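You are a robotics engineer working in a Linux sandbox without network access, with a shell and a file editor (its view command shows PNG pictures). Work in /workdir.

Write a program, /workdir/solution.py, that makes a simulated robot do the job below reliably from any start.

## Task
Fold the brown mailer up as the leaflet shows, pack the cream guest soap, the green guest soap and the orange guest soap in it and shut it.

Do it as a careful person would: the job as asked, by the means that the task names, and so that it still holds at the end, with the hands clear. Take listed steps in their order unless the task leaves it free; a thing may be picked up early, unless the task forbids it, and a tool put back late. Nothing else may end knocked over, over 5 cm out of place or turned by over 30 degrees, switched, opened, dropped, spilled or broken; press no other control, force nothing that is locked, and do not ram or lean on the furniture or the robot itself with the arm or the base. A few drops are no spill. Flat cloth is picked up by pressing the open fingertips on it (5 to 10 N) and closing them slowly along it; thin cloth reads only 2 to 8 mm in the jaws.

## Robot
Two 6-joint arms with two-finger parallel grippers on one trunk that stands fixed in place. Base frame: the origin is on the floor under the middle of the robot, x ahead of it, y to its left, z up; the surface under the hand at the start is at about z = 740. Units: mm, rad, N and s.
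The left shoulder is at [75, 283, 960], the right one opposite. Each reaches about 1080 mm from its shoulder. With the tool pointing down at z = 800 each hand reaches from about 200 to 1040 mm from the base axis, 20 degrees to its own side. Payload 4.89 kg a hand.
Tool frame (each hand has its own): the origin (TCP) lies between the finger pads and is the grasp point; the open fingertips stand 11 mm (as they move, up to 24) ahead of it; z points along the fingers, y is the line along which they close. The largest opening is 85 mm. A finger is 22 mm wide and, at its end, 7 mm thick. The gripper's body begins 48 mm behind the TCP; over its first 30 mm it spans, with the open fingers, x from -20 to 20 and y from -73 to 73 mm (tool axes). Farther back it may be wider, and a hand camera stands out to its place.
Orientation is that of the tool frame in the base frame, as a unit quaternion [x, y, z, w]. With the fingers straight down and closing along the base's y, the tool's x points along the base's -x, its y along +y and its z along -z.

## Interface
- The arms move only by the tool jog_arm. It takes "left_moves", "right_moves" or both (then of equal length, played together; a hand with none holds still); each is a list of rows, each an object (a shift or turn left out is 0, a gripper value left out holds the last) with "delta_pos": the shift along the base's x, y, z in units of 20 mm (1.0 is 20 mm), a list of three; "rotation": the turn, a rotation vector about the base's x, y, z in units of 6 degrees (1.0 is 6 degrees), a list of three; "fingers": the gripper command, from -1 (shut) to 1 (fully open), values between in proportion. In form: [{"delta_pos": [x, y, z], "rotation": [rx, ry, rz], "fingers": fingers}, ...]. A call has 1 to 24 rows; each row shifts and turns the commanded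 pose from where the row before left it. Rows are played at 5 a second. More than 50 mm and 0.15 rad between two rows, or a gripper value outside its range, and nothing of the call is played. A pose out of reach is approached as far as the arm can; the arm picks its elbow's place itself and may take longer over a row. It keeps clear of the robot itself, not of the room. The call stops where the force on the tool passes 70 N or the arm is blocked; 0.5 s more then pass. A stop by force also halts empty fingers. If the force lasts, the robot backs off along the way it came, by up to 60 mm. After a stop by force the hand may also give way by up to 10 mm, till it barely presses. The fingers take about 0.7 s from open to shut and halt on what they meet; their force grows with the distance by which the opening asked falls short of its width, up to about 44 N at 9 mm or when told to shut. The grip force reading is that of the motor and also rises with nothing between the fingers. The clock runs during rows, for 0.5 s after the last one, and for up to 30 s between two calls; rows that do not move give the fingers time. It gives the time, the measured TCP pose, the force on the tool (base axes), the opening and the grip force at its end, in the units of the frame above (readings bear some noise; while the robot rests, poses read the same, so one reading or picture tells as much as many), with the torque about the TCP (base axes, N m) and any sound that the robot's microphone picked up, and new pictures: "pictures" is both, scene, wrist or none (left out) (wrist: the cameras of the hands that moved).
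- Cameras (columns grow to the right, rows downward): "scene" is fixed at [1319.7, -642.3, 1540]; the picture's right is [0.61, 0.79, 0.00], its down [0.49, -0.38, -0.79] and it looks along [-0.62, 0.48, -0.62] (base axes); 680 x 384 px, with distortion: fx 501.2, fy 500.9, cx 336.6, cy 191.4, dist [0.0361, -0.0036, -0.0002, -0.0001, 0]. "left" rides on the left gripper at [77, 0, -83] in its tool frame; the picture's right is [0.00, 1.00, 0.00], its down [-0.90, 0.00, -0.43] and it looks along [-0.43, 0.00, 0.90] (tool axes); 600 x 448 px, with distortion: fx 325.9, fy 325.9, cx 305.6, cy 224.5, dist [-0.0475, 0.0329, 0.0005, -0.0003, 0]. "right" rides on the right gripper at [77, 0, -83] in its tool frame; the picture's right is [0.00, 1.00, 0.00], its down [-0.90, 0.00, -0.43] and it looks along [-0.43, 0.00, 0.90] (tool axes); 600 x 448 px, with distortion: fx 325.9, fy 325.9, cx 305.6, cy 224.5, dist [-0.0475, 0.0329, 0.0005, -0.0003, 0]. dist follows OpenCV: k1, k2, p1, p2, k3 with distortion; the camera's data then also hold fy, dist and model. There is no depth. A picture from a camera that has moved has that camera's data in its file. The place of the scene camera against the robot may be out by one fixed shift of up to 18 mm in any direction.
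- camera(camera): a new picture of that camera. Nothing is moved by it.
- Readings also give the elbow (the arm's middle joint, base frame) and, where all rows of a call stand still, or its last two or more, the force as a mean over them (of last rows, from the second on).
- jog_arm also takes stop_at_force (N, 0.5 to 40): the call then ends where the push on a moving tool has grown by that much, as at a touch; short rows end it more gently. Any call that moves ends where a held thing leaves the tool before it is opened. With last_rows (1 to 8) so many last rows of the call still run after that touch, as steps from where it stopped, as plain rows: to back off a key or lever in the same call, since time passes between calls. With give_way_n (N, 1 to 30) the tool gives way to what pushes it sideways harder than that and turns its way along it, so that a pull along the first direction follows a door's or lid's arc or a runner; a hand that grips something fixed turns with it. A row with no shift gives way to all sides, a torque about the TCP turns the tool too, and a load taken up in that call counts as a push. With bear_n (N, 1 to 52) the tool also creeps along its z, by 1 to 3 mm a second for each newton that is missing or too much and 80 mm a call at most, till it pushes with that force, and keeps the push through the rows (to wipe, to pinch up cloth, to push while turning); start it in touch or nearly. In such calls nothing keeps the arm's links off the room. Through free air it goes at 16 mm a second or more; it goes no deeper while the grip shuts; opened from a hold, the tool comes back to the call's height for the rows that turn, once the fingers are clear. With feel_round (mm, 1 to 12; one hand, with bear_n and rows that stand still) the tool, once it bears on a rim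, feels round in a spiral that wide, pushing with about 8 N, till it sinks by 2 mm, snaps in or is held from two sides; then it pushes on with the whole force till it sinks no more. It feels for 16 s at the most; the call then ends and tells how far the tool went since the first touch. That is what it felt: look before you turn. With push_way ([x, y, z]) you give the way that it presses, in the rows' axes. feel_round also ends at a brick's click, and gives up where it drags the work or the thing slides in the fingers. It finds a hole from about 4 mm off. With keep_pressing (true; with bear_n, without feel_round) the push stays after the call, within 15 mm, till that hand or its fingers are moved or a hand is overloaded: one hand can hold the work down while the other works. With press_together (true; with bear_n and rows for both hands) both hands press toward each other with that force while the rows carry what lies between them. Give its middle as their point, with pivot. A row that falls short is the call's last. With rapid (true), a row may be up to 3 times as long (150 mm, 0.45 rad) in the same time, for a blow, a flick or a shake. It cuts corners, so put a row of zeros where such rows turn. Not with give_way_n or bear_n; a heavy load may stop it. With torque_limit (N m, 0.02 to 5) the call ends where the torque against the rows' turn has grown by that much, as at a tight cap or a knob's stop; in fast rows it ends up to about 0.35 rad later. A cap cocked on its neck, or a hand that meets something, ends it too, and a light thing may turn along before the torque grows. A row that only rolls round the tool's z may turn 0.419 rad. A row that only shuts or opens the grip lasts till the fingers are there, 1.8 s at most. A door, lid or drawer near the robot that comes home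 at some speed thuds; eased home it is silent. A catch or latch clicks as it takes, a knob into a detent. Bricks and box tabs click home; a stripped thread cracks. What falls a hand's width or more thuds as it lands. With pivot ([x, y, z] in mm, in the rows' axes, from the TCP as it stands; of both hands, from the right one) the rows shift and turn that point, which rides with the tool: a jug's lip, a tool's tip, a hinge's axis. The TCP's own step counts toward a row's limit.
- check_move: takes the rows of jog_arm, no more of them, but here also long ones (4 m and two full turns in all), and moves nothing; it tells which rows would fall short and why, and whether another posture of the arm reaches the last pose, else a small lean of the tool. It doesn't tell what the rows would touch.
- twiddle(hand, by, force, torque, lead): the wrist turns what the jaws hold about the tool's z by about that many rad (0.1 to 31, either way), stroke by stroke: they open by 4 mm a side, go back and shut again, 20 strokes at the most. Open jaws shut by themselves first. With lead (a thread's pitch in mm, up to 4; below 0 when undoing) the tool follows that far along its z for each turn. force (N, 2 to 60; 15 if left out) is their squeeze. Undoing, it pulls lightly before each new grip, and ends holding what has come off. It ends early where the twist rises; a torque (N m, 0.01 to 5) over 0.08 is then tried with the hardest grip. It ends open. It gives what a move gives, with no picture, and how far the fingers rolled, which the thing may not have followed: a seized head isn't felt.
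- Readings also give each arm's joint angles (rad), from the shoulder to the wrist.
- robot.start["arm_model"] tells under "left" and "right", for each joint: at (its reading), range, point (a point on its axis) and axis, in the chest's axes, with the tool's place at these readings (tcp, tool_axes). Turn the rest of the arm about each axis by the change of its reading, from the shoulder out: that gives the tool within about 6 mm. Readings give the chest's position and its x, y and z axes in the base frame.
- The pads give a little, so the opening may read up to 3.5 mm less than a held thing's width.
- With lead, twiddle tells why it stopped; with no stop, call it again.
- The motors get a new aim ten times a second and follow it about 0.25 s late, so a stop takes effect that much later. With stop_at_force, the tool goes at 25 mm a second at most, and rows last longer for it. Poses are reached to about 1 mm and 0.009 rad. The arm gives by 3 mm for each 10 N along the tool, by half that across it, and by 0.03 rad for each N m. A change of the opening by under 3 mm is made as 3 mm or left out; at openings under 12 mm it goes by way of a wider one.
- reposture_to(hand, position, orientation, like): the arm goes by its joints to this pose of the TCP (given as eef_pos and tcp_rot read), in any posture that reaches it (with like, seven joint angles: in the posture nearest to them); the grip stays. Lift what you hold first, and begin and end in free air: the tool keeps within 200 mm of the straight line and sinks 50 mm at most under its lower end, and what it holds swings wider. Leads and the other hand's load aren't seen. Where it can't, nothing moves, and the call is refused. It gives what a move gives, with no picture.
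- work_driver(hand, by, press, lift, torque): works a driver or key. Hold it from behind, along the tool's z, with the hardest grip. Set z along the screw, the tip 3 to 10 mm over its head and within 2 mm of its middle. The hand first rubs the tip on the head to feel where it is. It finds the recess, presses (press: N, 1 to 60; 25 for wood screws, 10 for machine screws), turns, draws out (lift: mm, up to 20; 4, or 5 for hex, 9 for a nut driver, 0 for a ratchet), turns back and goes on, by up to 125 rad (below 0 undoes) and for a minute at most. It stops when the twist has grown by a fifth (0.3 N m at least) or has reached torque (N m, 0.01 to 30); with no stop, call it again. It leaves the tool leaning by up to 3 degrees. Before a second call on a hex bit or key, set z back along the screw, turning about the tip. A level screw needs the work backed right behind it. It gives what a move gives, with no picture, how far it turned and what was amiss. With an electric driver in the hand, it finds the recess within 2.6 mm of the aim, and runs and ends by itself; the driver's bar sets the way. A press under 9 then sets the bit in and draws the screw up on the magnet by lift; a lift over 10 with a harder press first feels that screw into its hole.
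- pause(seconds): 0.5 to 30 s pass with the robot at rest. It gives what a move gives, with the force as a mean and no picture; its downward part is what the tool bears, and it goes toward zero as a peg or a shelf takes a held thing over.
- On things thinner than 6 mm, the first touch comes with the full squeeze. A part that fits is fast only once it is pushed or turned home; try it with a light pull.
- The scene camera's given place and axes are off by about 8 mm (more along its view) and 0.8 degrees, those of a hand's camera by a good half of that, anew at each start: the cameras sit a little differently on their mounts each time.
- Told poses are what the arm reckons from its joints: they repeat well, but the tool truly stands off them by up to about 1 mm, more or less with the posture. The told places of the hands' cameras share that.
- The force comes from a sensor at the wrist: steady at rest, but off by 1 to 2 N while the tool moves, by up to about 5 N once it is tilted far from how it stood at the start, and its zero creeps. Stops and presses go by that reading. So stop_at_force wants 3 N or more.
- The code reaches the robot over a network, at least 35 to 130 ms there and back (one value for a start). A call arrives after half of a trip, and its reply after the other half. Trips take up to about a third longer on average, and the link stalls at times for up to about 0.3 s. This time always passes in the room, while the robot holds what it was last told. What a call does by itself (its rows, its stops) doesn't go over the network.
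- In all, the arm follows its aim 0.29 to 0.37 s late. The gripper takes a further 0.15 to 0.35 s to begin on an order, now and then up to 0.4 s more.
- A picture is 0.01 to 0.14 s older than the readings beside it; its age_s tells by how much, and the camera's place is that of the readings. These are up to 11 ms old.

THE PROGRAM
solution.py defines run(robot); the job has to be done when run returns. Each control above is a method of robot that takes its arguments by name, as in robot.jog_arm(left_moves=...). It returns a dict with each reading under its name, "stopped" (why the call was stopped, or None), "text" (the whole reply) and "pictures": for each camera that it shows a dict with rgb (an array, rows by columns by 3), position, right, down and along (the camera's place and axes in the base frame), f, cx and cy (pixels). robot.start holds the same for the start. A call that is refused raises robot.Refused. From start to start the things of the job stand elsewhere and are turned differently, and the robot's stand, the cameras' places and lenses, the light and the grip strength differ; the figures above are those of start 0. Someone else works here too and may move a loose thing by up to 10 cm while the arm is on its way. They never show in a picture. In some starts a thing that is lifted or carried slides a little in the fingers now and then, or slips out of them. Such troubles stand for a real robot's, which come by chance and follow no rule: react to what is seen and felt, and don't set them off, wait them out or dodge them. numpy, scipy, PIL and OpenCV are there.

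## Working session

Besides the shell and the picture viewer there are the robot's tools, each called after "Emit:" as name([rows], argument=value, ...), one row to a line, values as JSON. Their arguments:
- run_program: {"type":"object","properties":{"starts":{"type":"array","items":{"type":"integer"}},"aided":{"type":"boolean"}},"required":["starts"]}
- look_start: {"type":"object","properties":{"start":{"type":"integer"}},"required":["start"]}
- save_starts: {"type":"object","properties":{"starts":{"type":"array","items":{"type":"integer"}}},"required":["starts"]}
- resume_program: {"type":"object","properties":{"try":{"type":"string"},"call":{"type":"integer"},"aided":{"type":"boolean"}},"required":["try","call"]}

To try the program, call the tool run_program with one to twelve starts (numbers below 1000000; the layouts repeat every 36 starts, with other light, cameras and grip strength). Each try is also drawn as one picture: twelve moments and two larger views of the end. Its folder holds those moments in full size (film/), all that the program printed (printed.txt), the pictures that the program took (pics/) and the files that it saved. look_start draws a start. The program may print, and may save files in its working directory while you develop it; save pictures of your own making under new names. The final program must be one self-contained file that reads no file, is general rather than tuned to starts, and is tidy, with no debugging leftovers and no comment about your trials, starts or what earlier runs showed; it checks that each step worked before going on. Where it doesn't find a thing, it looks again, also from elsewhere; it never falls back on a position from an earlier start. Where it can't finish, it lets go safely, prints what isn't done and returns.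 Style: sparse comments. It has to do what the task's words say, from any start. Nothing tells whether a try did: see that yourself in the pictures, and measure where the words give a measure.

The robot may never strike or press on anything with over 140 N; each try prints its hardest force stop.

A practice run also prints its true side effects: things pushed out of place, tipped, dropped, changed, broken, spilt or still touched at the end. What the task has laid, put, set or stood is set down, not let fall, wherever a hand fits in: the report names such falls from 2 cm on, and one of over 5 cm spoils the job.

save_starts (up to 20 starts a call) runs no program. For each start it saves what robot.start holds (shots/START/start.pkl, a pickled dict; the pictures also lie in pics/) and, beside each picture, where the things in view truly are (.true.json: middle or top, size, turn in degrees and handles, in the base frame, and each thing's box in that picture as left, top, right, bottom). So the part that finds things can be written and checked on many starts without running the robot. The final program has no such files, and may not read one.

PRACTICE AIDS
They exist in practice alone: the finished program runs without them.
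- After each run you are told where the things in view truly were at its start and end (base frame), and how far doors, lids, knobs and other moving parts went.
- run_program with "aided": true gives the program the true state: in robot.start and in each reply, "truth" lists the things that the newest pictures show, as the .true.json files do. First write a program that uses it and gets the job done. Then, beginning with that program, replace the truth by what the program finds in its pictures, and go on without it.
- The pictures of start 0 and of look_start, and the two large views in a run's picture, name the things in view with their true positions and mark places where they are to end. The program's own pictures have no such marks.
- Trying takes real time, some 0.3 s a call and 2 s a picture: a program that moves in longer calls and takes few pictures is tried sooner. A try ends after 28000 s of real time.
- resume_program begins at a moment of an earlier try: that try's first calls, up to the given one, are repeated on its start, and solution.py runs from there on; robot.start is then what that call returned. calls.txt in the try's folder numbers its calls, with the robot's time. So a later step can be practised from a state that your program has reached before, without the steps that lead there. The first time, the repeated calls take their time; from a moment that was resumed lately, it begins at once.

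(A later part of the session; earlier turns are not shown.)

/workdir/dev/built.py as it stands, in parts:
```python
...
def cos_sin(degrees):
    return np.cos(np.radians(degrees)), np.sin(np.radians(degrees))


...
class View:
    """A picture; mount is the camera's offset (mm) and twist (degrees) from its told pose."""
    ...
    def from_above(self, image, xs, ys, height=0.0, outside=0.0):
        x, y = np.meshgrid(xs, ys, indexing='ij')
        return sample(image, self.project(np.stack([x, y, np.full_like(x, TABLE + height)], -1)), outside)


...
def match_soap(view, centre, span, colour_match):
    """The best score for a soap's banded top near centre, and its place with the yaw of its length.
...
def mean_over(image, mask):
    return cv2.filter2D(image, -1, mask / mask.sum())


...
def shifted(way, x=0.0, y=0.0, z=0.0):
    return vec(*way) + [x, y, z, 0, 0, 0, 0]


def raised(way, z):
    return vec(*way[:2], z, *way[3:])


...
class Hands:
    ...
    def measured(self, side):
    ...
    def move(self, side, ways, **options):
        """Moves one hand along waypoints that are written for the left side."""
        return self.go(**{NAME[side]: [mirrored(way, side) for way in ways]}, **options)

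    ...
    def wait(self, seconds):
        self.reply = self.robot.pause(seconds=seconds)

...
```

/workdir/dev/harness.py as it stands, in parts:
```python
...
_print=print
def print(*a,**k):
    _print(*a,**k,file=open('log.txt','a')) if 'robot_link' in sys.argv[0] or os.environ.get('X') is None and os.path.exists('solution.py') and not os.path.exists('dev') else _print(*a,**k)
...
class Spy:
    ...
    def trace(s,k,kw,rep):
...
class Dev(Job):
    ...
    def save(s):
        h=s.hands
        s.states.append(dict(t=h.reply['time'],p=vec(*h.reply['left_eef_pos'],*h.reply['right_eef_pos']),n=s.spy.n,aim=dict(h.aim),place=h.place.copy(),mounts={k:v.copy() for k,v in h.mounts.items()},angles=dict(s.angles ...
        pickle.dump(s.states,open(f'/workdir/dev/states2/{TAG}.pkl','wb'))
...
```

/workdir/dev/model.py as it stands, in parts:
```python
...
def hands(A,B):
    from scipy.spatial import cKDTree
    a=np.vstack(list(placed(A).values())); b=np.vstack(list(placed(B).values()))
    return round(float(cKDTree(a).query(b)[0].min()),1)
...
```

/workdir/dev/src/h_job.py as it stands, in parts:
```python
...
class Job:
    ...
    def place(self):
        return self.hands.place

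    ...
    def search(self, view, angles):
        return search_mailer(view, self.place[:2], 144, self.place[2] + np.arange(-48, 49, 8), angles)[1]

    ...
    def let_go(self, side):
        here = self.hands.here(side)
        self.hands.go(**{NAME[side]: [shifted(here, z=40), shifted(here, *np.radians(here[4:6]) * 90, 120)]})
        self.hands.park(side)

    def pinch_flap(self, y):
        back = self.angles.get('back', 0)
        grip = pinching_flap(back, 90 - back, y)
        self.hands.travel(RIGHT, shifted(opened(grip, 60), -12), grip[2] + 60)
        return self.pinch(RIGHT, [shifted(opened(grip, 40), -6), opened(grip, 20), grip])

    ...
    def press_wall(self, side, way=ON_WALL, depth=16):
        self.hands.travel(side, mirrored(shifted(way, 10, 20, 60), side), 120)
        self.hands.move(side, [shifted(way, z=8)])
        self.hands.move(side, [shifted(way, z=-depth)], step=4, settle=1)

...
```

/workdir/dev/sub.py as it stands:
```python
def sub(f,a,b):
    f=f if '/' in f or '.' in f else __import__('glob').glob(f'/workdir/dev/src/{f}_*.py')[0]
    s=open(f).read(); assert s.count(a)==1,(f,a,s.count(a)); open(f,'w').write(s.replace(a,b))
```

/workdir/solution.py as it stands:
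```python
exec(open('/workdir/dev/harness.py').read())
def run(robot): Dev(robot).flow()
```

```bash
cd /workdir; f(){ echo "== $1"; awk -v a=$2 -v b=$3 '$1+0>=a && $1+0<=b' runs/069_start$1/trace.txt | sed -E 's/ jog//; s/the force on the tool .*\|/F |/; s/STOP stopped in (row [0-9]+ \([a-z]+) hand\): the held[^|]*/LOST \1) /; s/ ('"$4"')=[-0-9]+//g' | cut -c1-200; }; f 102 31 36 'zzz'; f 102 68 96 'flap|back'
```

```text
== 102
31 t=59 l[-153 60 7 -45 -1 31] w0.0 F(4 0 38) R[-229 35 16 90 -0 -0] w59.2 F(-0 -0 0)  | flap=44 d=[ 0.2  0.9 -0. ]
32 t=62 l[-153 60 7 -45 -1 31] w0.0 F(5 -0 37) R[-219 35 26 90 0 -0] w2.8 F(-7 -1 4)  | flap=90 d=[ 0.2  0.9 -0. ]
33 t=64 L[-160 97 64 -43 -1 27] w0.0 F(3 5 3) r[-212 49 45 92 -5 -2] w2.8 F(-2 -3 -3)  STOP stopped in row 4 (right hand): F | flap=78 lid=4 back=2 d=[ 9.2 22.9  2. ]
34 t=66 l[-161 94 62 -43 -2 27] w0.0 F(-0 0 -1) R[-220 35 22 90 -0 1] w2.8 F(0 0 1)  | flap=89 d=[-0.8 -1.1 -0. ]
35 t=67 L[-161 105 101 -45 -0 29] w0.0 F(0 1 -1) r[-220 35 22 90 0 1] w2.8 F(-0 -0 1)  | flap=89 d=[-0.8 -1.1 -0. ]
36 t=73 L[-414 768 232 -60 -0 -0] w60.1 F(0 -0 0) r[-220 35 23 90 0 1] w2.8 F(-0 -0 1)  | flap=89 d=[-0.8 -1.1 -0. ]
== 102
68 t=160 l[-147 739 238 -60 -0 -0] w59.2 F(0 0 -0) R[126 -38 138 -0 0 -0] w0.0 F(-0 0 1)  | d=[ 1.  -0.8 -0.5]
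69 t=165 L[-35 66 102 -90 -10 25] w0.0 F(0 1 -0) r[126 -39 133 -0 0 -0] w0.0 F(-0 0 1)  | d=[ 1.  -0.8 -0.5]
70 t=166 L[-24 65 12 -90 -10 25] w0.0 F(0 1 -0) r[126 -39 132 -0 0 -0] w0.0 F(-1 0 0)  | d=[ 1.  -0.8 -0.5]
71 t=167 L[-24 64 7 -90 -11 25] w0.0 F(-5 2 27) r[125 -38 133 -0 0 -0] w0.0 F(-1 1 0)  | d=[ 1.  -0.8 -0.5]
72 t=168 L[-24 64 7 -90 -11 25] w0.0 F(-11 2 43) r[125 -38 133 -0 0 -0] w0.0 F(-1 1 -0)  | d=[ 1.  -0.8 -0.5]
73 t=170 l[-24 64 7 -90 -11 25] w0.0 F(-11 4 44) R[126 25 74 -0 0 -0] w0.0 F(-1 0 0)  | d=[ 1.  -0.8 -0.5]
74 t=172 l[-23 64 7 -90 -11 26] w0.0 F(-10 2 43) R[126 25 13 -0 0 -0] w0.0 F(-1 0 0)  | d=[ 1.  -0.8 -0.5]
75 t=172 l[-23 64 7 -90 -11 26] w0.0 F(-11 2 43) R[124 25 6 -0 0 -0] w0.0 F(-1 0 0)  | d=[ 1.  -0.8 -0.5]
76 t=176 l[-24 64 7 -90 -11 25] w0.0 F(-12 5 44) R[111 25 2 -0 0 -0] w0.0 F(1 0 3)  | d=[-2.  -1.8 -2.5]
77 t=180 l[-24 64 7 -90 -11 25] w0.0 F(-11 5 44) R[97 25 24 -0 0 -0] w0.0 F(-0 1 -0)  | d=[-2.  -1.8 -2.5]
78 t=181 l[-24 64 7 -90 -11 25] w0.0 F(-12 4 44) R[126 25 33 -0 0 -0] w0.0 F(-1 -0 0)  | d=[-2.  -1.8 -2.5]
79 t=182 l[-23 64 7 -90 -11 25] w0.0 F(-11 4 44) R[124 25 6 -0 0 -0] w0.0 F(-1 1 0)  | d=[-2.  -1.8 -2.5]
80 t=186 l[-23 64 7 -90 -11 25] w0.0 F(-10 4 44) R[105 25 2 -0 0 -0] w0.0 F(1 0 3)  | d=[-2.  -1.8 -2.5]
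81 t=190 l[-23 64 7 -90 -11 25] w0.0 F(-9 4 43) R[96 25 23 -0 0 -0] w0.0 F(-0 0 -0)  | d=[-1.  -1.8 -2.5]
82 t=191 l[-23 64 7 -90 -11 25] w0.0 F(-9 4 44) R[127 25 32 -0 0 -0] w0.0 F(-0 0 -0)  | d=[-1.  -1.8 -2.5]
83 t=192 l[-23 64 7 -90 -11 26] w0.0 F(-9 3 43) R[124 26 7 -0 0 -0] w0.0 F(-0 0 0)  | d=[-1.  -1.8 -2.5]
84 t=197 l[-23 64 7 -90 -11 25] w0.0 F(-8 3 44) R[103 26 2 -0 0 -0] w0.0 F(2 0 2)  | d=[-1.  -1.8 -2.5]
85 t=201 l[-22 64 7 -90 -11 25] w0.0 F(-8 3 43) R[96 26 23 -0 0 -0] w0.0 F(-0 1 -0)  | d=[-1.  -2.8 -2.5]
86 t=202 l[-22 64 7 -90 -11 25] w0.0 F(-8 3 43) R[126 25 33 -0 0 -0] w0.0 F(-0 1 0)  | d=[-1.  -2.8 -2.5]
87 t=203 l[-22 64 7 -90 -11 25] w0.0 F(-8 3 43) R[124 26 7 -0 0 -0] w0.0 F(-1 0 0)  | d=[-1.  -2.8 -2.5]
88 t=208 l[-22 63 7 -90 -11 26] w0.0 F(-7 3 43) R[102 26 3 -0 0 -0] w0.0 F(-0 1 0)  | d=[-1.  -2.8 -2.5]
89 t=210 l[-22 63 7 -90 -11 26] w0.0 F(-6 3 42) R[66 26 47 -0 0 -0] w0.0 F(-0 0 0)  | d=[-1.  -2.8 -2.5]
90 t=212 l[-22 63 7 -90 -11 26] w0.0 F(-6 2 42) R[122 25 83 -0 0 -0] w0.0 F(-0 1 -0)  | d=[-1.  -2.8 -2.5]
91 t=213 l[-22 63 7 -90 -11 26] w0.0 F(-6 2 43) R[119 26 33 -0 0 -0] w0.0 F(-0 1 0)  | d=[-1.  -2.8 -2.5]
92 t=217 l[-22 64 7 -90 -11 26] w0.0 F(-6 2 43) R[25 25 25 -0 0 -0] w0.0 F(-0 0 0)  | d=[ 0.  -2.8 -2.5]
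93 pau t=225 l[-21 63 7 -90 -11 26] w0.0 F(-5 2 43) r[25 25 25 -0 0 -0] w0.0 F(-1 1 0)  | d=[ 0.  -2.8 -2.5]
94 t=227 l[-21 63 7 -90 -11 26] w0.0 F(-5 2 43) R[77 26 47 -0 0 -0] w0.0 F(-0 0 0)  | d=[ 0.  -2.8 -2.5]
95 t=229 l[-21 63 7 -90 -12 26] w0.0 F(-5 3 43) R[94 -38 133 -0 0 -0] w0.0 F(-0 1 -0)  | d=[ 0.  -2.8 -2.5]
96 t=230 L[-39 104 104 -90 -11 25] w0.0 F(-0 1 -1) r[94 -38 132 -0 0 -0] w0.0 F(-0 1 -0)  | d=[-1.  -1.8 -2.5]
```

```bash
cd /workdir
grep -h STOP runs/069_start102/log.txt | wc -c; python3 - <<'EOF'
import glob,re,collections
for f in sorted(glob.glob('/workdir/runs/06[89]_*/trace.txt')):
    zs={'l':[], 'r':[]}
    for l in open(f):
        if ' pau ' not in l: continue
        for s,z0 in (('l',240),('r',330)):
            m=re.search(s+r'\[(\S+) (\S+) (\S+) (\S+)',l)
            if m and abs(float(m[3])-z0)<8: zs[s].append(int(m[3])-z0)
    print(f[14:26],zs,end=' ; ')
    e=[re.search(r'R\[(\S+) (\S+) (\S+) ',l).groups() for l in open(f) if re.search(r'R\[5\d \S+ 5\d 90',l)]
    print(e[-1:] )
EOF
f(){ echo "== $1"; awk -v a=$2 -v b=$3 '$1+0>=a && $1+0<=b' runs/069_start$1/trace.txt | sed -E 's/ jog//; s/the force on the tool .*\|/F |/; s/STOP stopped in (row [0-9]+ \([a-z]+) hand\): the held[^|]*/LOST \1) /; s/ ('"$4"')=[-0-9]+//g; s/l\[[^]]*\] w[0-9.]+ //' | cut -c1-170; }; f 85 153 240 'flap|back|front|L[a-zE]*|lid' | grep -vE 'R\[\S+ \S+ (2|3)[0-9][0-9] '
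```

```text
162
068_start82/ {'l': [], 'r': []} ; [('52', '0', '52')]
068_start83/ {'l': [], 'r': []} ; [('52', '0', '52')]
068_start84/ {'l': [], 'r': []} ; [('52', '0', '52')]
068_start88/ {'l': [], 'r': []} ; [('51', '-0', '52')]
068_start89/ {'l': [], 'r': []} ; [('52', '0', '52')]
068_start90/ {'l': [], 'r': []} ; [('52', '0', '52')]
068_start91/ {'l': [], 'r': []} ; [('52', '-0', '52')]
068_start93/ {'l': [], 'r': []} ; [('52', '-0', '52')]
068_start96/ {'l': [], 'r': []} ; [('52', '-0', '52')]
068_start97/ {'l': [], 'r': []} ; [('52', '-0', '52')]
068_start98/ {'l': [], 'r': []} ; [('52', '0', '52')]
068_start99/ {'l': [], 'r': []} ; [('51', '0', '52')]
069_start100 {'l': [], 'r': []} ; [('52', '-0', '52')]
069_start101 {'l': [], 'r': []} ; []
069_start102 {'l': [], 'r': []} ; []
069_start103 {'l': [], 'r': []} ; [('50', '0', '52')]
069_start104 {'l': [], 'r': []} ; [('51', '-0', '52')]
069_start106 {'l': [], 'r': []} ; [('52', '0', '52')]
069_start73/ {'l': [], 'r': []} ; [('52', '0', '52')]
069_start77/ {'l': [], 'r': []} ; [('52', '0', '52')]
069_start78/ {'l': [], 'r': []} ; [('51', '-0', '52')]
069_start85/ {'l': [], 'r': []} ; [('52', '0', '52')]
069_start86/ {'l': [], 'r': []} ; [('51', '0', '52')]
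069_start94/ {'l': [], 'r': []} ; [('51', '-0', '52')]
== 85
153 t=386 F(-3 6 35) R[0 -210 28 90 0 1] w0.0 F(-2 -20 9)  | Rinner=22 Rtop=12 RfrontE=83 d=[ 2.8  2.2 -0.1]
154 t=387 F(-2 7 35) R[-0 -227 30 90 0 -0] w0.0 F(1 -0 0)  | Rinner=6 d=[ 2.8  2.2 -0.1]
155 t=388 F(-2 6 35) R[0 -225 5 90 0 -0] w0.0 F(-0 0 1)  | Rinner=6 d=[ 2.8  2.2 -0.1]
156 t=392 F(-2 6 35) R[0 -217 -1 90 0 1] w0.0 F(-1 -15 1)  | Rinner=6 RfrontE=83 d=[ 2.8  2.2 -0.1]
157 t=395 F(-2 6 35) R[-0 -155 42 90 0 0] w0.0 F(-1 -3 1)  | Rinner=93 Rtop=12 Router=7 RfrontE=83 RbackE=94 d=[ 2.8  0.5 -0.1]
158 pau t=399 F(-2 6 35) r[-0 -155 42 90 0 0] w0.0 F(-1 -3 1)  | Rinner=95 Rtop=12 Router=7 RfrontE=83 RbackE=94 d=[ 2.8  0.5 -0.1]
159 t=401 F(-2 6 35) R[-1 -224 81 90 -0 -0] w0.0 F(1 -0 0)  | Rinner=53 RbackE=94 d=[ 2.8  0.5 -0.1]
160 t=405 F(-2 5 36) R[-1 -172 17 180 0 -0] w64.5 F(0 -1 0)  | Rinner=53 RfrontE=83 RbackE=94 d=[ 2.8  0.5 -0.1]
161 t=407 F(-2 5 35) R[0 -158 35 180 0 0] w2.7 F(1 -3 0)  | Rinner=83 Rtop=7 RfrontE=83 RbackE=94 d=[ 2.8  0.5 -0.1]
162 t=410 F(-2 4 35) R[-0 -96 87 180 0 1] w2.7 F(1 -5 -8)  | Rinner=2 Rtop=-2 Router=92 RbackE=97 RfrontE=100 d=[ 2.8  0.5 -0.1]
163 pau t=417 F(-2 5 36) r[-1 -96 87 180 0 1] w2.7 F(1 -5 -8)  | Rtop=-2 Router=92 RbackE=98 RfrontE=101 d=[ 2.8  0.5 -0.1]
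164 t=418 F(-3 2 36) R[-0 -104 79 180 0 0] w50.0 F(0 -0 -0)  | Rinner=24 Router=63 RbackE=94 RfrontE=84 d=[ 2.8  0.5 -0.1]
165 t=419 F(-2 2 35) R[-1 -119 126 180 0 -0] w50.0 F(-0 -1 -0)  | Rinner=25 RbackE=94 d=[ 2.8  0.5 -0.1]
166 t=421 F(-2 1 36) R[-0 -184 72 180 -0 -0] w0.0 F(0 -1 0)  | Rinner=25 Router=51 RfrontE=83 RbackE=94 d=[ 2.8  0.5 -0.1]
167 t=423 F(-2 1 36) R[-0 -104 68 180 -0 -0] w0.0 F(0 -2 1)  | Rinner=34 Rtop=3 Router=88 RbackE=94 RfrontE=89 d=[ 2.8  0.5 -0.1]
168 t=425 F(-2 2 35) R[0 -89 56 180 -0 -0] w0.0 F(-3 2 21)  | Rtop=71 Rinner=40 Router=90 RbackE=97 RfrontE=92 d=[ 2.8  0.5 -0.1]
169 pau t=432 F(-1 2 35) r[0 -89 56 180 -0 -0] w0.0 F(-2 1 20)  | Rtop=74 Rinner=33 Router=90 RbackE=97 RfrontE=92 d=[ 2.8 -0.5 -0.1]
170 t=433 F(-2 1 35) R[-1 -91 61 180 0 -0] w0.0 F(0 -0 1)  | Rtop=51 Rinner=32 Router=88 RbackE=95 RfrontE=89 d=[ 2.8 -0.5 -0.1]
171 t=434 F(-2 1 35) R[0 -104 56 180 -0 -0] w59.6 F(1 -0 1)  | Rtop=52 Rinner=38 Router=86 RbackE=94 RfrontE=89 d=[ 2.8 -0.5 -0.1]
172 t=436 F(-2 1 36) R[-0 -82 54 180 -0 -12] w40.3 F(0 -2 1)  | Rtop=55 Rinner=44 Router=88 RbackE=94 RfrontE=89 d=[ 2.8 -0.5 -0.1]
173 t=438 F(-2 1 35) R[-0 -80 41 180 0 -0] w40.3 F(0 -0 1)  | Rtop=64 Rinner=53 Router=90 RbackE=94 RfrontE=90 d=[ 2.8 -0.5 -0.1]
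174 t=440 F(-2 2 35) R[-0 -83 31 180 -0 0] w34.0 F(0 -3 3)  | Rtop=68 Rinner=67 Router=90 RbackE=95 RfrontE=90 d=[ 2.8 -0.5 -0.1]
175 t=442 F(0 1 4) R[1 -88 17 180 -0 0] w22.9 F(-1 -2 -1)  LOST row 7 (right) | Rinner=95 Router=90 Rtop=66 RbackE=92 RfrontE=90 d=[ 2.8  0.5 -0.1]
176 t=443 L[6 35 3 -90 7 5] w0.0 F(-4 4 36) r[1 -88 17 180 -0 0] w23.1 F(0 -3 -3)  | Rinner=95 Rtop=66 Router=90 RbackE=91 RfrontE=90 d=[ 2.8  0.5 -0.1]
177 t=444 F(-4 5 36) R[1 -88 16 180 -0 0] w22.9 F(3 -3 2)  | Rinner=95 Router=90 Rtop=66 RbackE=91 RfrontE=90 d=[ 2.8  0.5 -0.1]
178 t=446 F(-4 4 36) R[0 -95 15 180 -0 0] w9.2 F(4 -2 0)  | Rinner=112 Router=90 Rtop=68 RbackE=90 RfrontE=90 d=[ 2.8  0.5 -0.1]
179 t=449 F(-3 5 35) R[0 -95 15 180 -0 0] w9.2 F(-3 -8 31)  | Rinner=112 Router=90 Rtop=68 RbackE=90 RfrontE=90 d=[ 2.8  0.5 -0.1]
180 t=450 F(-2 5 35) R[0 -95 13 180 -0 0] w9.2 F(-5 -11 41)  | Rinner=110 Router=90 Rtop=70 RbackE=90 RfrontE=90 d=[ 2.8  0.5 -0.1]
181 t=452 F(-2 5 35) R[1 -95 10 180 -0 0] w9.2 F(-5 -12 41)  | Rinner=106 Router=90 Rtop=75 RbackE=90 RfrontE=90 d=[ 2.8  0.5 -0.1]
182 t=454 F(-4 5 36) R[-0 -78 5 180 -0 -0] w72.5 F(1 -0 0)  | Rinner=106 Router=90 Rtop=73 RbackE=90 RfrontE=90 d=[ 2.8  0.5 -0.1]
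183 t=456 F(-4 5 36) R[-1 -150 137 180 -0 0] w39.3 F(-0 1 0)  | Rtop=73 Rinner=106 d=[ 2.8  0.5 -0.1]
185 t=463 L[14 42 111 -90 7 6] w0.0 F(-1 0 -0) r[50 -319 331 60 -0 0] w59.6 F(0 0 0)  | Rtop=73 Rinner=106 d=[ 2.8 -0.5 -0.1]
186 t=466 L[52 358 234 -60 0 0] w59.6 F(-1 -1 -0) r[51 -319 331 60 -0 0] w59.6 F(0 -0 0)  | Rtop=73 RfrontE=90 Router=90 d=[ 2.8 -0.5 -0.1]
192 t=480 L[16 35 105 -90 7 6] w0.0 F(-0 0 1) r[52 -320 331 60 -0 0] w60.1 F(0 -0 0)  | Rtop=73 Rinner=106 RfrontE=90 d=[ 2.9 -0.7  0.1]
193 t=482 L[6 35 12 -90 7 6] w0.0 F(-1 0 0) r[52 -320 331 60 -0 0] w60.1 F(0 -0 0)  | Rinner=106 Rtop=73 RfrontE=90 d=[ 2.9 -0.7  0.1]
194 t=483 L[6 35 3 -90 7 6] w0.0 F(-5 2 27) r[51 -320 331 60 -0 0] w60.1 F(-0 -0 0)  | Rinner=106 RfrontE=90 Rtop=73 d=[ 2.9 -0.7  0.1]
195 t=484 L[6 35 3 -90 7 6] w0.0 F(-5 -0 36) r[51 -320 331 60 -0 0] w60.1 F(-0 -0 -0)  | Rinner=106 RfrontE=90 Rtop=73 d=[ 2.9 -0.7  0.1]
196 t=487 F(-5 -1 36) R[19 -122 119 90 -0 -20] w47.2 F(0 -1 1)  | Rtop=73 Rinner=106 RfrontE=90 Router=90 d=[ 2.9 -0.7  0.1]
197 t=488 F(-5 -1 36) R[8 -102 64 90 -0 -20] w47.2 F(0 -1 0)  | Rtop=73 Rinner=106 Router=90 RfrontE=90 RbackE=90 d=[ 2.9 -0.7  0.1]
198 t=491 F(-3 0 34) R[9 -101 53 90 0 -21] w47.7 F(-5 -3 40)  | Rtop=75 Router=90 Rinner=104 RfrontE=90 RbackE=90 d=[ 2.9 -0.7  0.1]
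199 t=493 F(-0 -0 3) R[19 -120 110 90 -0 -20] w44.3 F(1 -1 -0)  LOST row 3 (right) | Rtop=75 Router=90 RfrontE=90 Rinner=104 d=[ 2.9 -0.7  0.1]
200 t=494 L[7 35 3 -90 7 6] w0.0 F(-1 -2 32) r[18 -120 110 90 -0 -20] w44.3 F(1 -1 -0)  | Rtop=75 Router=90 Rinner=104 RfrontE=90 d=[ 2.9 -0.7  0.1]
201 t=495 F(-1 -1 32) R[17 -122 116 90 -0 -20] w44.3 F(-0 -1 -1)  | Rtop=75 Router=90 Rinner=104 RfrontE=90 d=[ 2.9 -0.7  0.1]
203 t=500 L[15 45 111 -90 7 6] w0.0 F(-0 0 -0) r[51 -321 329 60 -0 -0] w60.1 F(1 1 0)  | Rtop=75 Rinner=104 d=[1.9 0.3 0.1]
204 t=503 L[51 358 234 -60 0 0] w59.6 F(-0 -1 -0) r[51 -321 329 60 -0 -0] w60.1 F(0 0 0)  | Rtop=75 RfrontE=90 Router=90 d=[1.9 0.3 0.1]
210 t=517 L[15 35 104 -90 7 6] w0.0 F(-1 0 0) r[52 -320 330 60 -0 0] w59.6 F(-0 -1 1)  | Rtop=75 Rinner=104 RfrontE=90 d=[ 2.7 -0.1  0.1]
211 t=518 L[5 35 13 -90 7 6] w0.0 F(-1 0 0) r[52 -320 330 60 -0 0] w59.6 F(-0 -1 1)  | Rinner=104 Rtop=75 RfrontE=90 d=[ 2.7 -0.1  0.1]
212 t=520 L[5 35 3 -90 7 6] w0.0 F(-7 0 28) r[51 -320 330 60 -0 0] w59.6 F(-0 -1 0)  | Rinner=104 Rtop=75 RfrontE=90 d=[ 2.7 -0.1  0.1]
213 t=521 L[5 35 3 -90 7 6] w0.0 F(-4 -0 33) r[51 -321 330 60 -0 0] w59.6 F(-0 -1 0)  | Rinner=104 Rtop=75 RfrontE=90 d=[ 3.7 -0.1  0.1]
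214 t=524 F(-4 -1 33) R[18 -123 118 90 0 -20] w44.3 F(0 -1 0)  | Rtop=75 Router=90 Rinner=104 RfrontE=90 d=[ 3.7 -0.1  0.1]
215 t=525 F(-3 1 32) R[8 -103 63 90 0 -20] w44.3 F(0 -2 0)  | Rtop=75 Rinner=104 Router=90 RfrontE=90 RbackE=90 d=[ 3.7 -0.1  0.1]
216 t=528 F(-1 2 31) R[9 -101 52 90 0 -22] w48.3 F(-4 -5 41)  | Rtop=77 Router=90 Rinner=102 RfrontE=90 RbackE=90 d=[ 3.7 -0.1  0.1]
217 t=530 F(-0 -0 4) R[16 -120 102 90 0 -20] w44.3 F(0 -1 -0)  LOST row 3 (right) | Rtop=77 Router=90 Rinner=102 RfrontE=89 RbackE=89 d=[ 3.7 -0.1  0.1]
218 t=531 L[5 35 3 -90 6 6] w0.0 F(0 -1 33) r[16 -120 103 90 0 -20] w44.3 F(0 -1 -0)  | Rtop=77 Router=90 Rinner=102 RfrontE=89 RbackE=89 d=[ 3.7 -0.1  0.1]
219 t=532 F(0 -1 32) R[18 -122 115 90 0 -20] w44.3 F(-0 -1 -0)  | Rtop=77 Router=90 Rinner=102 RfrontE=89 d=[ 3.7 -0.1  0.1]
221 t=537 L[14 45 112 -90 7 6] w0.0 F(-1 1 -0) r[52 -320 329 60 -0 -0] w59.6 F(-0 0 -0)  | Rtop=77 Rinner=102 d=[ 2.7 -0.1  0.1]
222 t=540 L[51 357 234 -60 -0 0] w59.6 F(-0 -1 -0) r[52 -319 329 60 -0 -0] w59.6 F(0 -0 -0)  | Rtop=77 RfrontE=89 Router=90 d=[ 2.7 -0.1  0.1]
228 t=554 L[15 35 105 -90 7 6] w0.0 F(-1 1 1) r[54 -320 329 60 0 -0] w60.1 F(0 0 0)  | Rtop=77 Rinner=102 RfrontE=89 d=[ 4.  -0.2  0.1]
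229 t=556 L[5 35 13 -90 7 6] w0.0 F(-0 1 0) r[54 -320 329 60 0 -0] w60.1 F(0 -0 -0)  | Rinner=102 Rtop=77 RfrontE=89 d=[ 4.  -0.2  0.1]
230 t=557 L[6 35 3 -90 7 6] w0.0 F(-4 2 26) r[54 -320 330 60 0 -0] w60.1 F(0 -0 0)  | Rinner=102 Rtop=77 RfrontE=89 d=[ 4.  -0.2  0.1]
231 t=558 L[6 35 3 -90 7 6] w0.0 F(-4 -1 36) r[53 -320 330 60 0 -0] w60.1 F(0 -0 0)  | Rinner=102 Rtop=77 RfrontE=89 d=[ 4.  -0.2  0.1]
232 t=562 F(-4 -1 36) R[17 -123 118 90 0 -20] w47.2 F(1 -1 -0)  | Rtop=77 Router=90 Rinner=102 RfrontE=89 d=[ 4.  -0.2  0.1]
233 t=563 F(-4 -1 35) R[7 -102 62 90 0 -20] w47.2 F(0 -1 -0)  | Rtop=77 Router=90 Rinner=102 RfrontE=89 RbackE=89 d=[ 4.  -0.2  0.1]
234 t=565 F(-2 -0 34) R[9 -101 53 90 0 -22] w48.1 F(-5 -4 42)  | Rtop=79 Router=90 Rinner=100 RfrontE=90 RbackE=91 d=[ 4.  -0.2  0.1]
235 t=567 F(-0 0 4) R[18 -121 108 90 0 -20] w44.3 F(0 -1 -0) heard: click, click LOST row 3 (right) | Rtop=79 Router=90 Rinner=100 RfrontE=90 d=[ 4.  -0.2  0.1]
236 t=568 L[6 35 3 -90 7 6] w0.0 F(-1 -2 35) r[17 -121 109 90 0 -20] w44.3 F(0 -1 -0)  | Rtop=79 Router=90 Rinner=100 RfrontE=90 d=[ 4.  -0.2  0.1]
237 t=569 F(-0 -2 35) R[17 -122 115 90 0 -20] w44.3 F(0 -1 -1)  | Rtop=79 Router=90 Rinner=100 RfrontE=90 d=[ 4.  -0.2  0.1]
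239 t=574 L[15 45 111 -90 7 6] w0.0 F(-1 1 -1) r[53 -320 330 60 -0 0] w59.2 F(-0 -1 0)  | Rtop=79 d=[ 3.  -0.2  0.1]
240 t=577 L[52 357 234 -60 -0 0] w59.6 F(-1 -0 -1) r[53 -320 330 60 -0 0] w59.2 F(0 -1 1)  | Rtop=79 RfrontE=90 Router=90 d=[ 3.  -0.2  0.1]
```

```bash
cd /workdir; python3 - <<'EOF'
import sys; sys.path.insert(0,'dev')
from sub import sub
sub('e','''        self.clicks, self.blocked = 0, RIGHT
''','''        self.clicks, self.blocked, self.unsure = 0, RIGHT, set()
''')
sub('e','''            self.aim.update({side: self.measured(side) for side in (NAME if stop else short)})
''','''            self.aim.update({side: self.measured(side) for side in (NAME if stop else short)})
            self.unsure.update(NAME if stop else short)
''')
sub('e','''        """Up, across and down to a waypoint."""
''','''        """Up, across and down to a waypoint in free air, where an aim that was taken at a stop is checked."""
''')
sub('e','''        self.go(**{NAME[side]: [raised(here, height), raised(way, height), way]})
''','''        self.go(**{NAME[side]: [raised(here, height), raised(way, height), way]})
        if side in self.unsure:
            self.unsure.remove(side)
            self.wait(1.5)
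            if np.abs(self.measured(side) - self.aim[side]).max() > 1.2:
                self.aim[side] = self.measured(side)
                self.go(**{NAME[side]: [way]})
''')
sub('h','''        held = self.pinch_flap(35)
        self.let_go(LEFT)
''','''        held = self.pinch_flap(35)
        hands.go(left=[raised(ON_LID, 10), shifted(ON_LID, 35, 45, 45)], step=20)
        self.let_go(LEFT)
''')
sub('f','''ON_LID = vec(-150, 60, 0, -45, 0, 30, 0)''','''ON_LID = vec(-145, 62, 0, -45, 0, 30, 0)''')
sub('h','''                self.press_wall(side, depth=21)
                hands.move(side, [shifted(ON_WALL, 10, 20, 60)])
''','''                self.press_wall(side, UPRIGHT_ON_WALL)
                hands.wait(3)
                hands.move(side, [shifted(UPRIGHT_ON_WALL, 10, 20, 60)])
''')
sub('h','''    def press_wall(self, side, way=ON_WALL, depth=16):''','''    def press_wall(self, side, way):''')
sub('h','''[shifted(way, z=-depth)], step=4''','''[shifted(way, z=-16)], step=4''')
sub('h','''        self.press_wall(LEFT)
''','''        self.press_wall(LEFT, ON_WALL)
''')
EOF
cat > dev/packed_test.py <<'EOF'
exec(open('/workdir/dev/harness.py').read())
from PIL import Image
rows=[]; tiles=[]
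for f in sorted(glob.glob('/workdir/runs/0[6-9]*/log.txt')):
    tag=open(f).readline().split()[1]; p=f'/workdir/dev/data/soap{tag}.pkl'
    if not os.path.exists(p): continue
    o=[]
    for e in pickle.load(open(p,'rb')):
        if not e['boxed'] or e['truth'] is None: continue
        V=View(*e['view']); sc,s=_packed(V,e['colour'],e['place']); T=e['truth']
        inside=np.linalg.norm(T[:2]-e['place'][:2])<90
        err=np.abs(s[:2]-T[:2]).max()
        rows.append((e['colour'],inside,sc,err,f[14:26]))
        if inside and e['colour']=='cream' and not o:
            o.append(1); xs,ys=(e['place'][i]+np.arange(-n,n,1.0) for i,n in ((0,70),(1,110)))
            im=np.dstack([V.from_above(V.rgb[...,i],xs,ys,25) for i in range(3)]); tiles.append((sc,im))
for c in SOAPS:
    a=sorted([r for r in rows if r[0]==c and r[1]],key=lambda r:r[2]); b=sorted([r for r in rows if r[0]==c and not r[1]],key=lambda r:-r[2])
    _print(c,len(a),'low',[(round(r[2],2),r[4][-4:]) for r in a[:6]],'maxerr',round(max(r[3] for r in a),1),'| absent',len(b),[round(r[2],2) for r in b[:5]])
tiles.sort(key=lambda t:t[0]); T=[t[1] for t in tiles[:6]+tiles[-2:]]
Image.fromarray(np.clip(np.vstack([np.hstack(T[:4]),np.hstack(T[4:])]),0,255).astype('uint8')).save('/workdir/v/packed.png')
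EOF
dev/py dev/packed_test.py
```

```text
cream 72 low [(np.float32(0.08), 't99/'), (np.float32(0.21), 't39/'), (np.float32(0.23), 't101'), (np.float32(0.3), 't97/'), (np.float32(0.38), 't99/'), (np.float32(0.55), 't39/')] maxerr 3.5 | absent 38 [np.float32(0.32), np.float32(0.17), np.float32(0.17), np.float32(0.16), np.float32(0.15)]
green 72 low [(np.float32(0.72), 't91/'), (np.float32(0.72), 't103'), (np.float32(0.72), 't103'), (np.float32(0.72), 't73/'), (np.float32(0.72), 't43/'), (np.float32(0.73), 't77/')] maxerr 3.3 | absent 36 [np.float32(0.05), np.float32(0.05), np.float32(0.04), np.float32(0.04), np.float32(0.04)]
orange 35 low [(np.float32(0.59), 't100'), (np.float32(0.69), 't39/'), (np.float32(0.7), 't99/'), (np.float32(0.7), 't71/'), (np.float32(0.71), 't82/'), (np.float32(0.71), 't97/')] maxerr 2.5 | absent 35 [np.float32(0.05), np.float32(0.05), np.float32(0.04), np.float32(0.04), np.float32(0.04)]
```

View /workdir/v/packed.png

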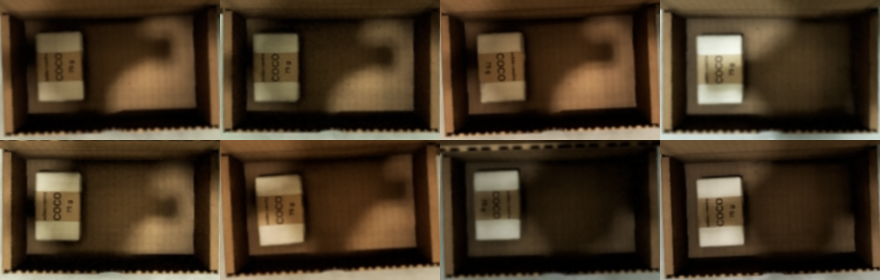

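```bash
cd /workdir; cat > dev/packed_stat.py <<'EOF'
exec(open('/workdir/dev/harness.py').read())
np.set_printoptions(precision=2)
D=[]
for f in sorted(glob.glob('/workdir/runs/0[6-9]*/log.txt')):
    tag=open(f).readline().split()[1]; p=f'/workdir/dev/data/soap{tag}.pkl'
    if not os.path.exists(p): continue
    for e in pickle.load(open(p,'rb')):
        if not e['boxed'] or e['truth'] is None: continue
        V=View(*e['view']); place=e['place']
        xs,ys=(place[i]+np.arange(-122,123,2.0) for i in (0,1))
        white=np.percentile(V.rgb[(V.lit>0)&(V.brown<V.table+0.03)],75,axis=0)
        rgb=np.dstack([V.from_above(V.rgb[...,i]/white[i],xs,ys,25) for i in range(3)]).astype(np.float32)
        D.append(dict(rgb=rgb,place=place,all=e['all'],colour=e['colour'],run=f[14:26],xs=xs,ys=ys))
pickle.dump(D,open('/tmp/packed.pkl','wb'))
S={k:[] for k in (*SOAPS,'card')}
for d in D:
    X,Y=np.meshgrid(d['xs'],d['ys'],indexing='ij'); place=d['place']; c,s=cos_sin(place[2]); x,y=X-place[0],Y-place[1]
    inside=(np.abs(c*x+s*y)<54)&(np.abs(c*y-s*x)<90)
    r,g,b=np.log(cv2.GaussianBlur(d['rgb'],(0,0),0.8)+0.04).transpose(2,0,1)
    F=np.dstack([v-np.median(v[inside]) for v in (g-r,b-r,r)]); card=inside.copy()
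    for k,T in d['all'].items():
        if np.linalg.norm(T[:2]-place[:2])>90: continue
        c,s=cos_sin(T[3]); a,o=np.abs(c*(X-T[0])+s*(Y-T[1])),np.abs(c*(Y-T[1])-s*(X-T[0]))
        S[k].append(np.median(F[(a>21)&(a<31)&(o<18)],0)); card&=~((a<41)&(o<29))
    S['card'].append(np.percentile(F[card],95,axis=0))
for k,v in S.items(): _print(k,len(v)); _print(np.percentile(v,[0,5,50,95,100],axis=0).T)
EOF
dev/py dev/packed_stat.py
```

```text
cream 250
[[0.12 0.15 0.2  0.28 0.32]
 [0.16 0.24 0.45 0.59 0.69]
 [0.6  0.73 1.15 1.41 1.55]]
green 177
[[ 0.49  0.5   0.54  0.58  0.63]
 [ 0.01  0.08  0.34  0.46  0.48]
 [-0.58 -0.42  0.12  0.68  0.8 ]]
orange 35
[[-0.5  -0.49 -0.45 -0.4  -0.37]
 [-1.09 -1.05 -0.9  -0.74 -0.59]
 [ 0.39  0.4   0.5   0.62  0.74]]
card 288
[[ 0.07  0.09  0.18  0.23  0.28]
 [ 0.22  0.34  0.49  0.61  0.67]
 [-0.18  0.08  0.41  0.79  0.9 ]]
```

```bash
cd /workdir; cat > dev/packed_stat2.py <<'EOF'
exec(open('/workdir/dev/harness.py').read())
np.set_printoptions(precision=2)
D=pickle.load(open('/tmp/packed.pkl','rb'))
for off in (0.04,0.08):
  S={k:[] for k in ('cream','green','band','card')}
  for d in D:
    X,Y=np.meshgrid(d['xs'],d['ys'],indexing='ij'); place=d['place']; c,s=cos_sin(place[2]); x,y=X-place[0],Y-place[1]
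    inside=(np.abs(c*x+s*y)<54)&(np.abs(c*y-s*x)<90)
    r,g,b=np.log(cv2.GaussianBlur(d['rgb'],(0,0),0.8)+off).transpose(2,0,1)
    F=np.dstack([v-np.median(v[inside]) for v in (g-r,b-r,r,b,g+b-2*r)]); card=inside.copy()
    for k,T in d['all'].items():
        if np.linalg.norm(T[:2]-place[:2])>90: continue
        c,s=cos_sin(T[3]); a,o=np.abs(c*(X-T[0])+s*(Y-T[1])),np.abs(c*(Y-T[1])-s*(X-T[0]))
        if k in S: S[k].append(np.median(F[(a>21)&(a<31)&(o<18)],0))
        if k=='cream': S['band'].append(np.median(F[(a<13)&(o<18)],0))
        card&=~((a<41)&(o<29))
    m=card&(F[...,2]>0.3)
    if m.sum()>100: S['card'].append(np.percentile(F[m],90,axis=0))
  for k,v in S.items(): _print(off,k,len(v),*np.percentile(v,[0,5,50,95,100],axis=0).T)
EOF
dev/py dev/packed_stat2.py
```

```text
0.04 cream 250 [0.12 0.15 0.2  0.28 0.32] [0.16 0.24 0.45 0.59 0.69] [0.6  0.73 1.15 1.41 1.55] [1.02 1.2  1.8  2.17 2.28] [0.28 0.39 0.65 0.87 1.01]
0.04 green 177 [0.49 0.5  0.54 0.58 0.63] [0.01 0.08 0.34 0.46 0.48] [-0.58 -0.42  0.12  0.68  0.8 ] [-0.22 -0.1   0.73  1.34  1.47] [0.59 0.62 0.88 0.99 1.03]
0.04 band 250 [-0.03 -0.01  0.01  0.06  0.1 ] [-0.19 -0.13 -0.05  0.07  0.18] [0.26 0.38 0.6  0.8  1.02] [0.31 0.5  0.75 1.05 1.38] [-0.23 -0.13 -0.05  0.12  0.28]
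0.04 card 202 [-0.01 -0.    0.04  0.1   0.11] [-0.01  0.    0.12  0.25  0.31] [0.44 0.48 0.71 0.88 0.95] [0.68 0.69 0.97 1.2  1.3 ] [-0.02 -0.    0.16  0.36  0.43]
0.08 cream 250 [0.08 0.12 0.17 0.22 0.25] [0.08 0.15 0.36 0.47 0.55] [0.55 0.67 1.07 1.31 1.43] [0.89 1.03 1.61 1.92 1.98] [0.15 0.27 0.52 0.69 0.78]
0.08 green 177 [0.43 0.45 0.48 0.5  0.53] [0.03 0.08 0.25 0.35 0.36] [-0.5  -0.36  0.11  0.62  0.73] [-0.17 -0.08  0.58  1.14  1.22] [0.52 0.55 0.74 0.81 0.84]
0.08 band 250 [-0.05 -0.03 -0.01  0.03  0.06] [-0.22 -0.16 -0.1   0.01  0.09] [0.24 0.35 0.55 0.74 0.94] [0.26 0.41 0.63 0.92 1.18] [-0.27 -0.19 -0.11  0.03  0.15]
0.08 card 191 [-0.02 -0.01  0.02  0.06  0.08] [-0.05 -0.03  0.06  0.15  0.19] [0.41 0.45 0.66 0.82 0.88] [0.59 0.6  0.83 1.04 1.09] [-0.08 -0.05  0.09  0.21  0.26]
```

```bash
cd /workdir; cat > dev/packed_var.py <<'EOF'
exec(open('/workdir/dev/harness.py').read())
def variant(view,colour,place,rule,off):
    def colour_match(rgb):
        x, y = np.indices(rgb.shape[:2]) * 2.0 - len(rgb) + 1
        c, s = cos_sin(place[2])
        inside = (np.abs(c * x + s * y) < 54) & (np.abs(c * y - s * x) < 90)
        red, green, blue = np.log(cv2.GaussianBlur(rgb, (0, 0), 0.8) + off).transpose(2, 0, 1)
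        greener, bluer, brighter = (d - np.percentile(d[inside], 50) for d in (green - red, blue - red, red))
        own=(rule(greener,bluer,brighter)*inside).astype(np.float32)
        return lambda ends, band, window: 1.5 * (mean_over(own, ends) - mean_over(own, window - ends)) - 0.5
    return match_soap(view, place[:2], 70, colour_match)
R={'v1':(lambda g,b,r:(g>0.07)&(g<0.34)&(r>0.4),0.08),
   'v2':(lambda g,b,r:(g+b>0.17)&(g<0.34)&(r>0.4),0.08),
   'v3':(lambda g,b,r:(g>0.1)&(g<0.38)&(r>0.4),0.04),
   'v4':(lambda g,b,r:(g>0.06)&(g<0.34)&(r+b>0.7),0.08)}
rows={k:[] for k in R}
for f in sorted(glob.glob('/workdir/runs/0[6-9]*/log.txt')):
    tag=open(f).readline().split()[1]; p=f'/workdir/dev/data/soap{tag}.pkl'
    if not os.path.exists(p): continue
    for e in pickle.load(open(p,'rb')):
        if not e['boxed'] or e['truth'] is None or e['colour']!='cream': continue
        V=View(*e['view']); T=e['truth']; inside=np.linalg.norm(T[:2]-e['place'][:2])<90
        for k,(rule,off) in R.items():
            sc,s=variant(V,'cream',e['place'],rule,off); rows[k].append((inside,round(float(sc),2),np.abs(s[:2]-T[:2]).max()))
for k,r in rows.items():
    _print(k,sorted(x[1] for x in r if x[0])[:8],'err',round(max(x[2] for x in r if x[0]),1),sorted(x[1] for x in r if not x[0])[::-1][:6])
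EOF
dev/py dev/packed_var.py
```

```text
v1 [0.63, 0.64, 0.65, 0.68, 0.68, 0.68, 0.68, 0.7] err 3.8 [0.11, 0.1, 0.06, 0.04, 0.03, 0.01]
v2 [0.63, 0.65, 0.66, 0.66, 0.66, 0.67, 0.69, 0.7] err 3.5 [0.35, 0.3, 0.23, 0.21, 0.19, 0.19]
v3 [0.63, 0.66, 0.66, 0.68, 0.68, 0.69, 0.69, 0.69] err 3.8 [0.12, 0.12, 0.1, 0.08, 0.07, 0.06]
v4 [0.48, 0.58, 0.6, 0.63, 0.64, 0.65, 0.65, 0.66] err 3.5 [0.13, 0.13, 0.12, 0.11, 0.09, 0.08]
```

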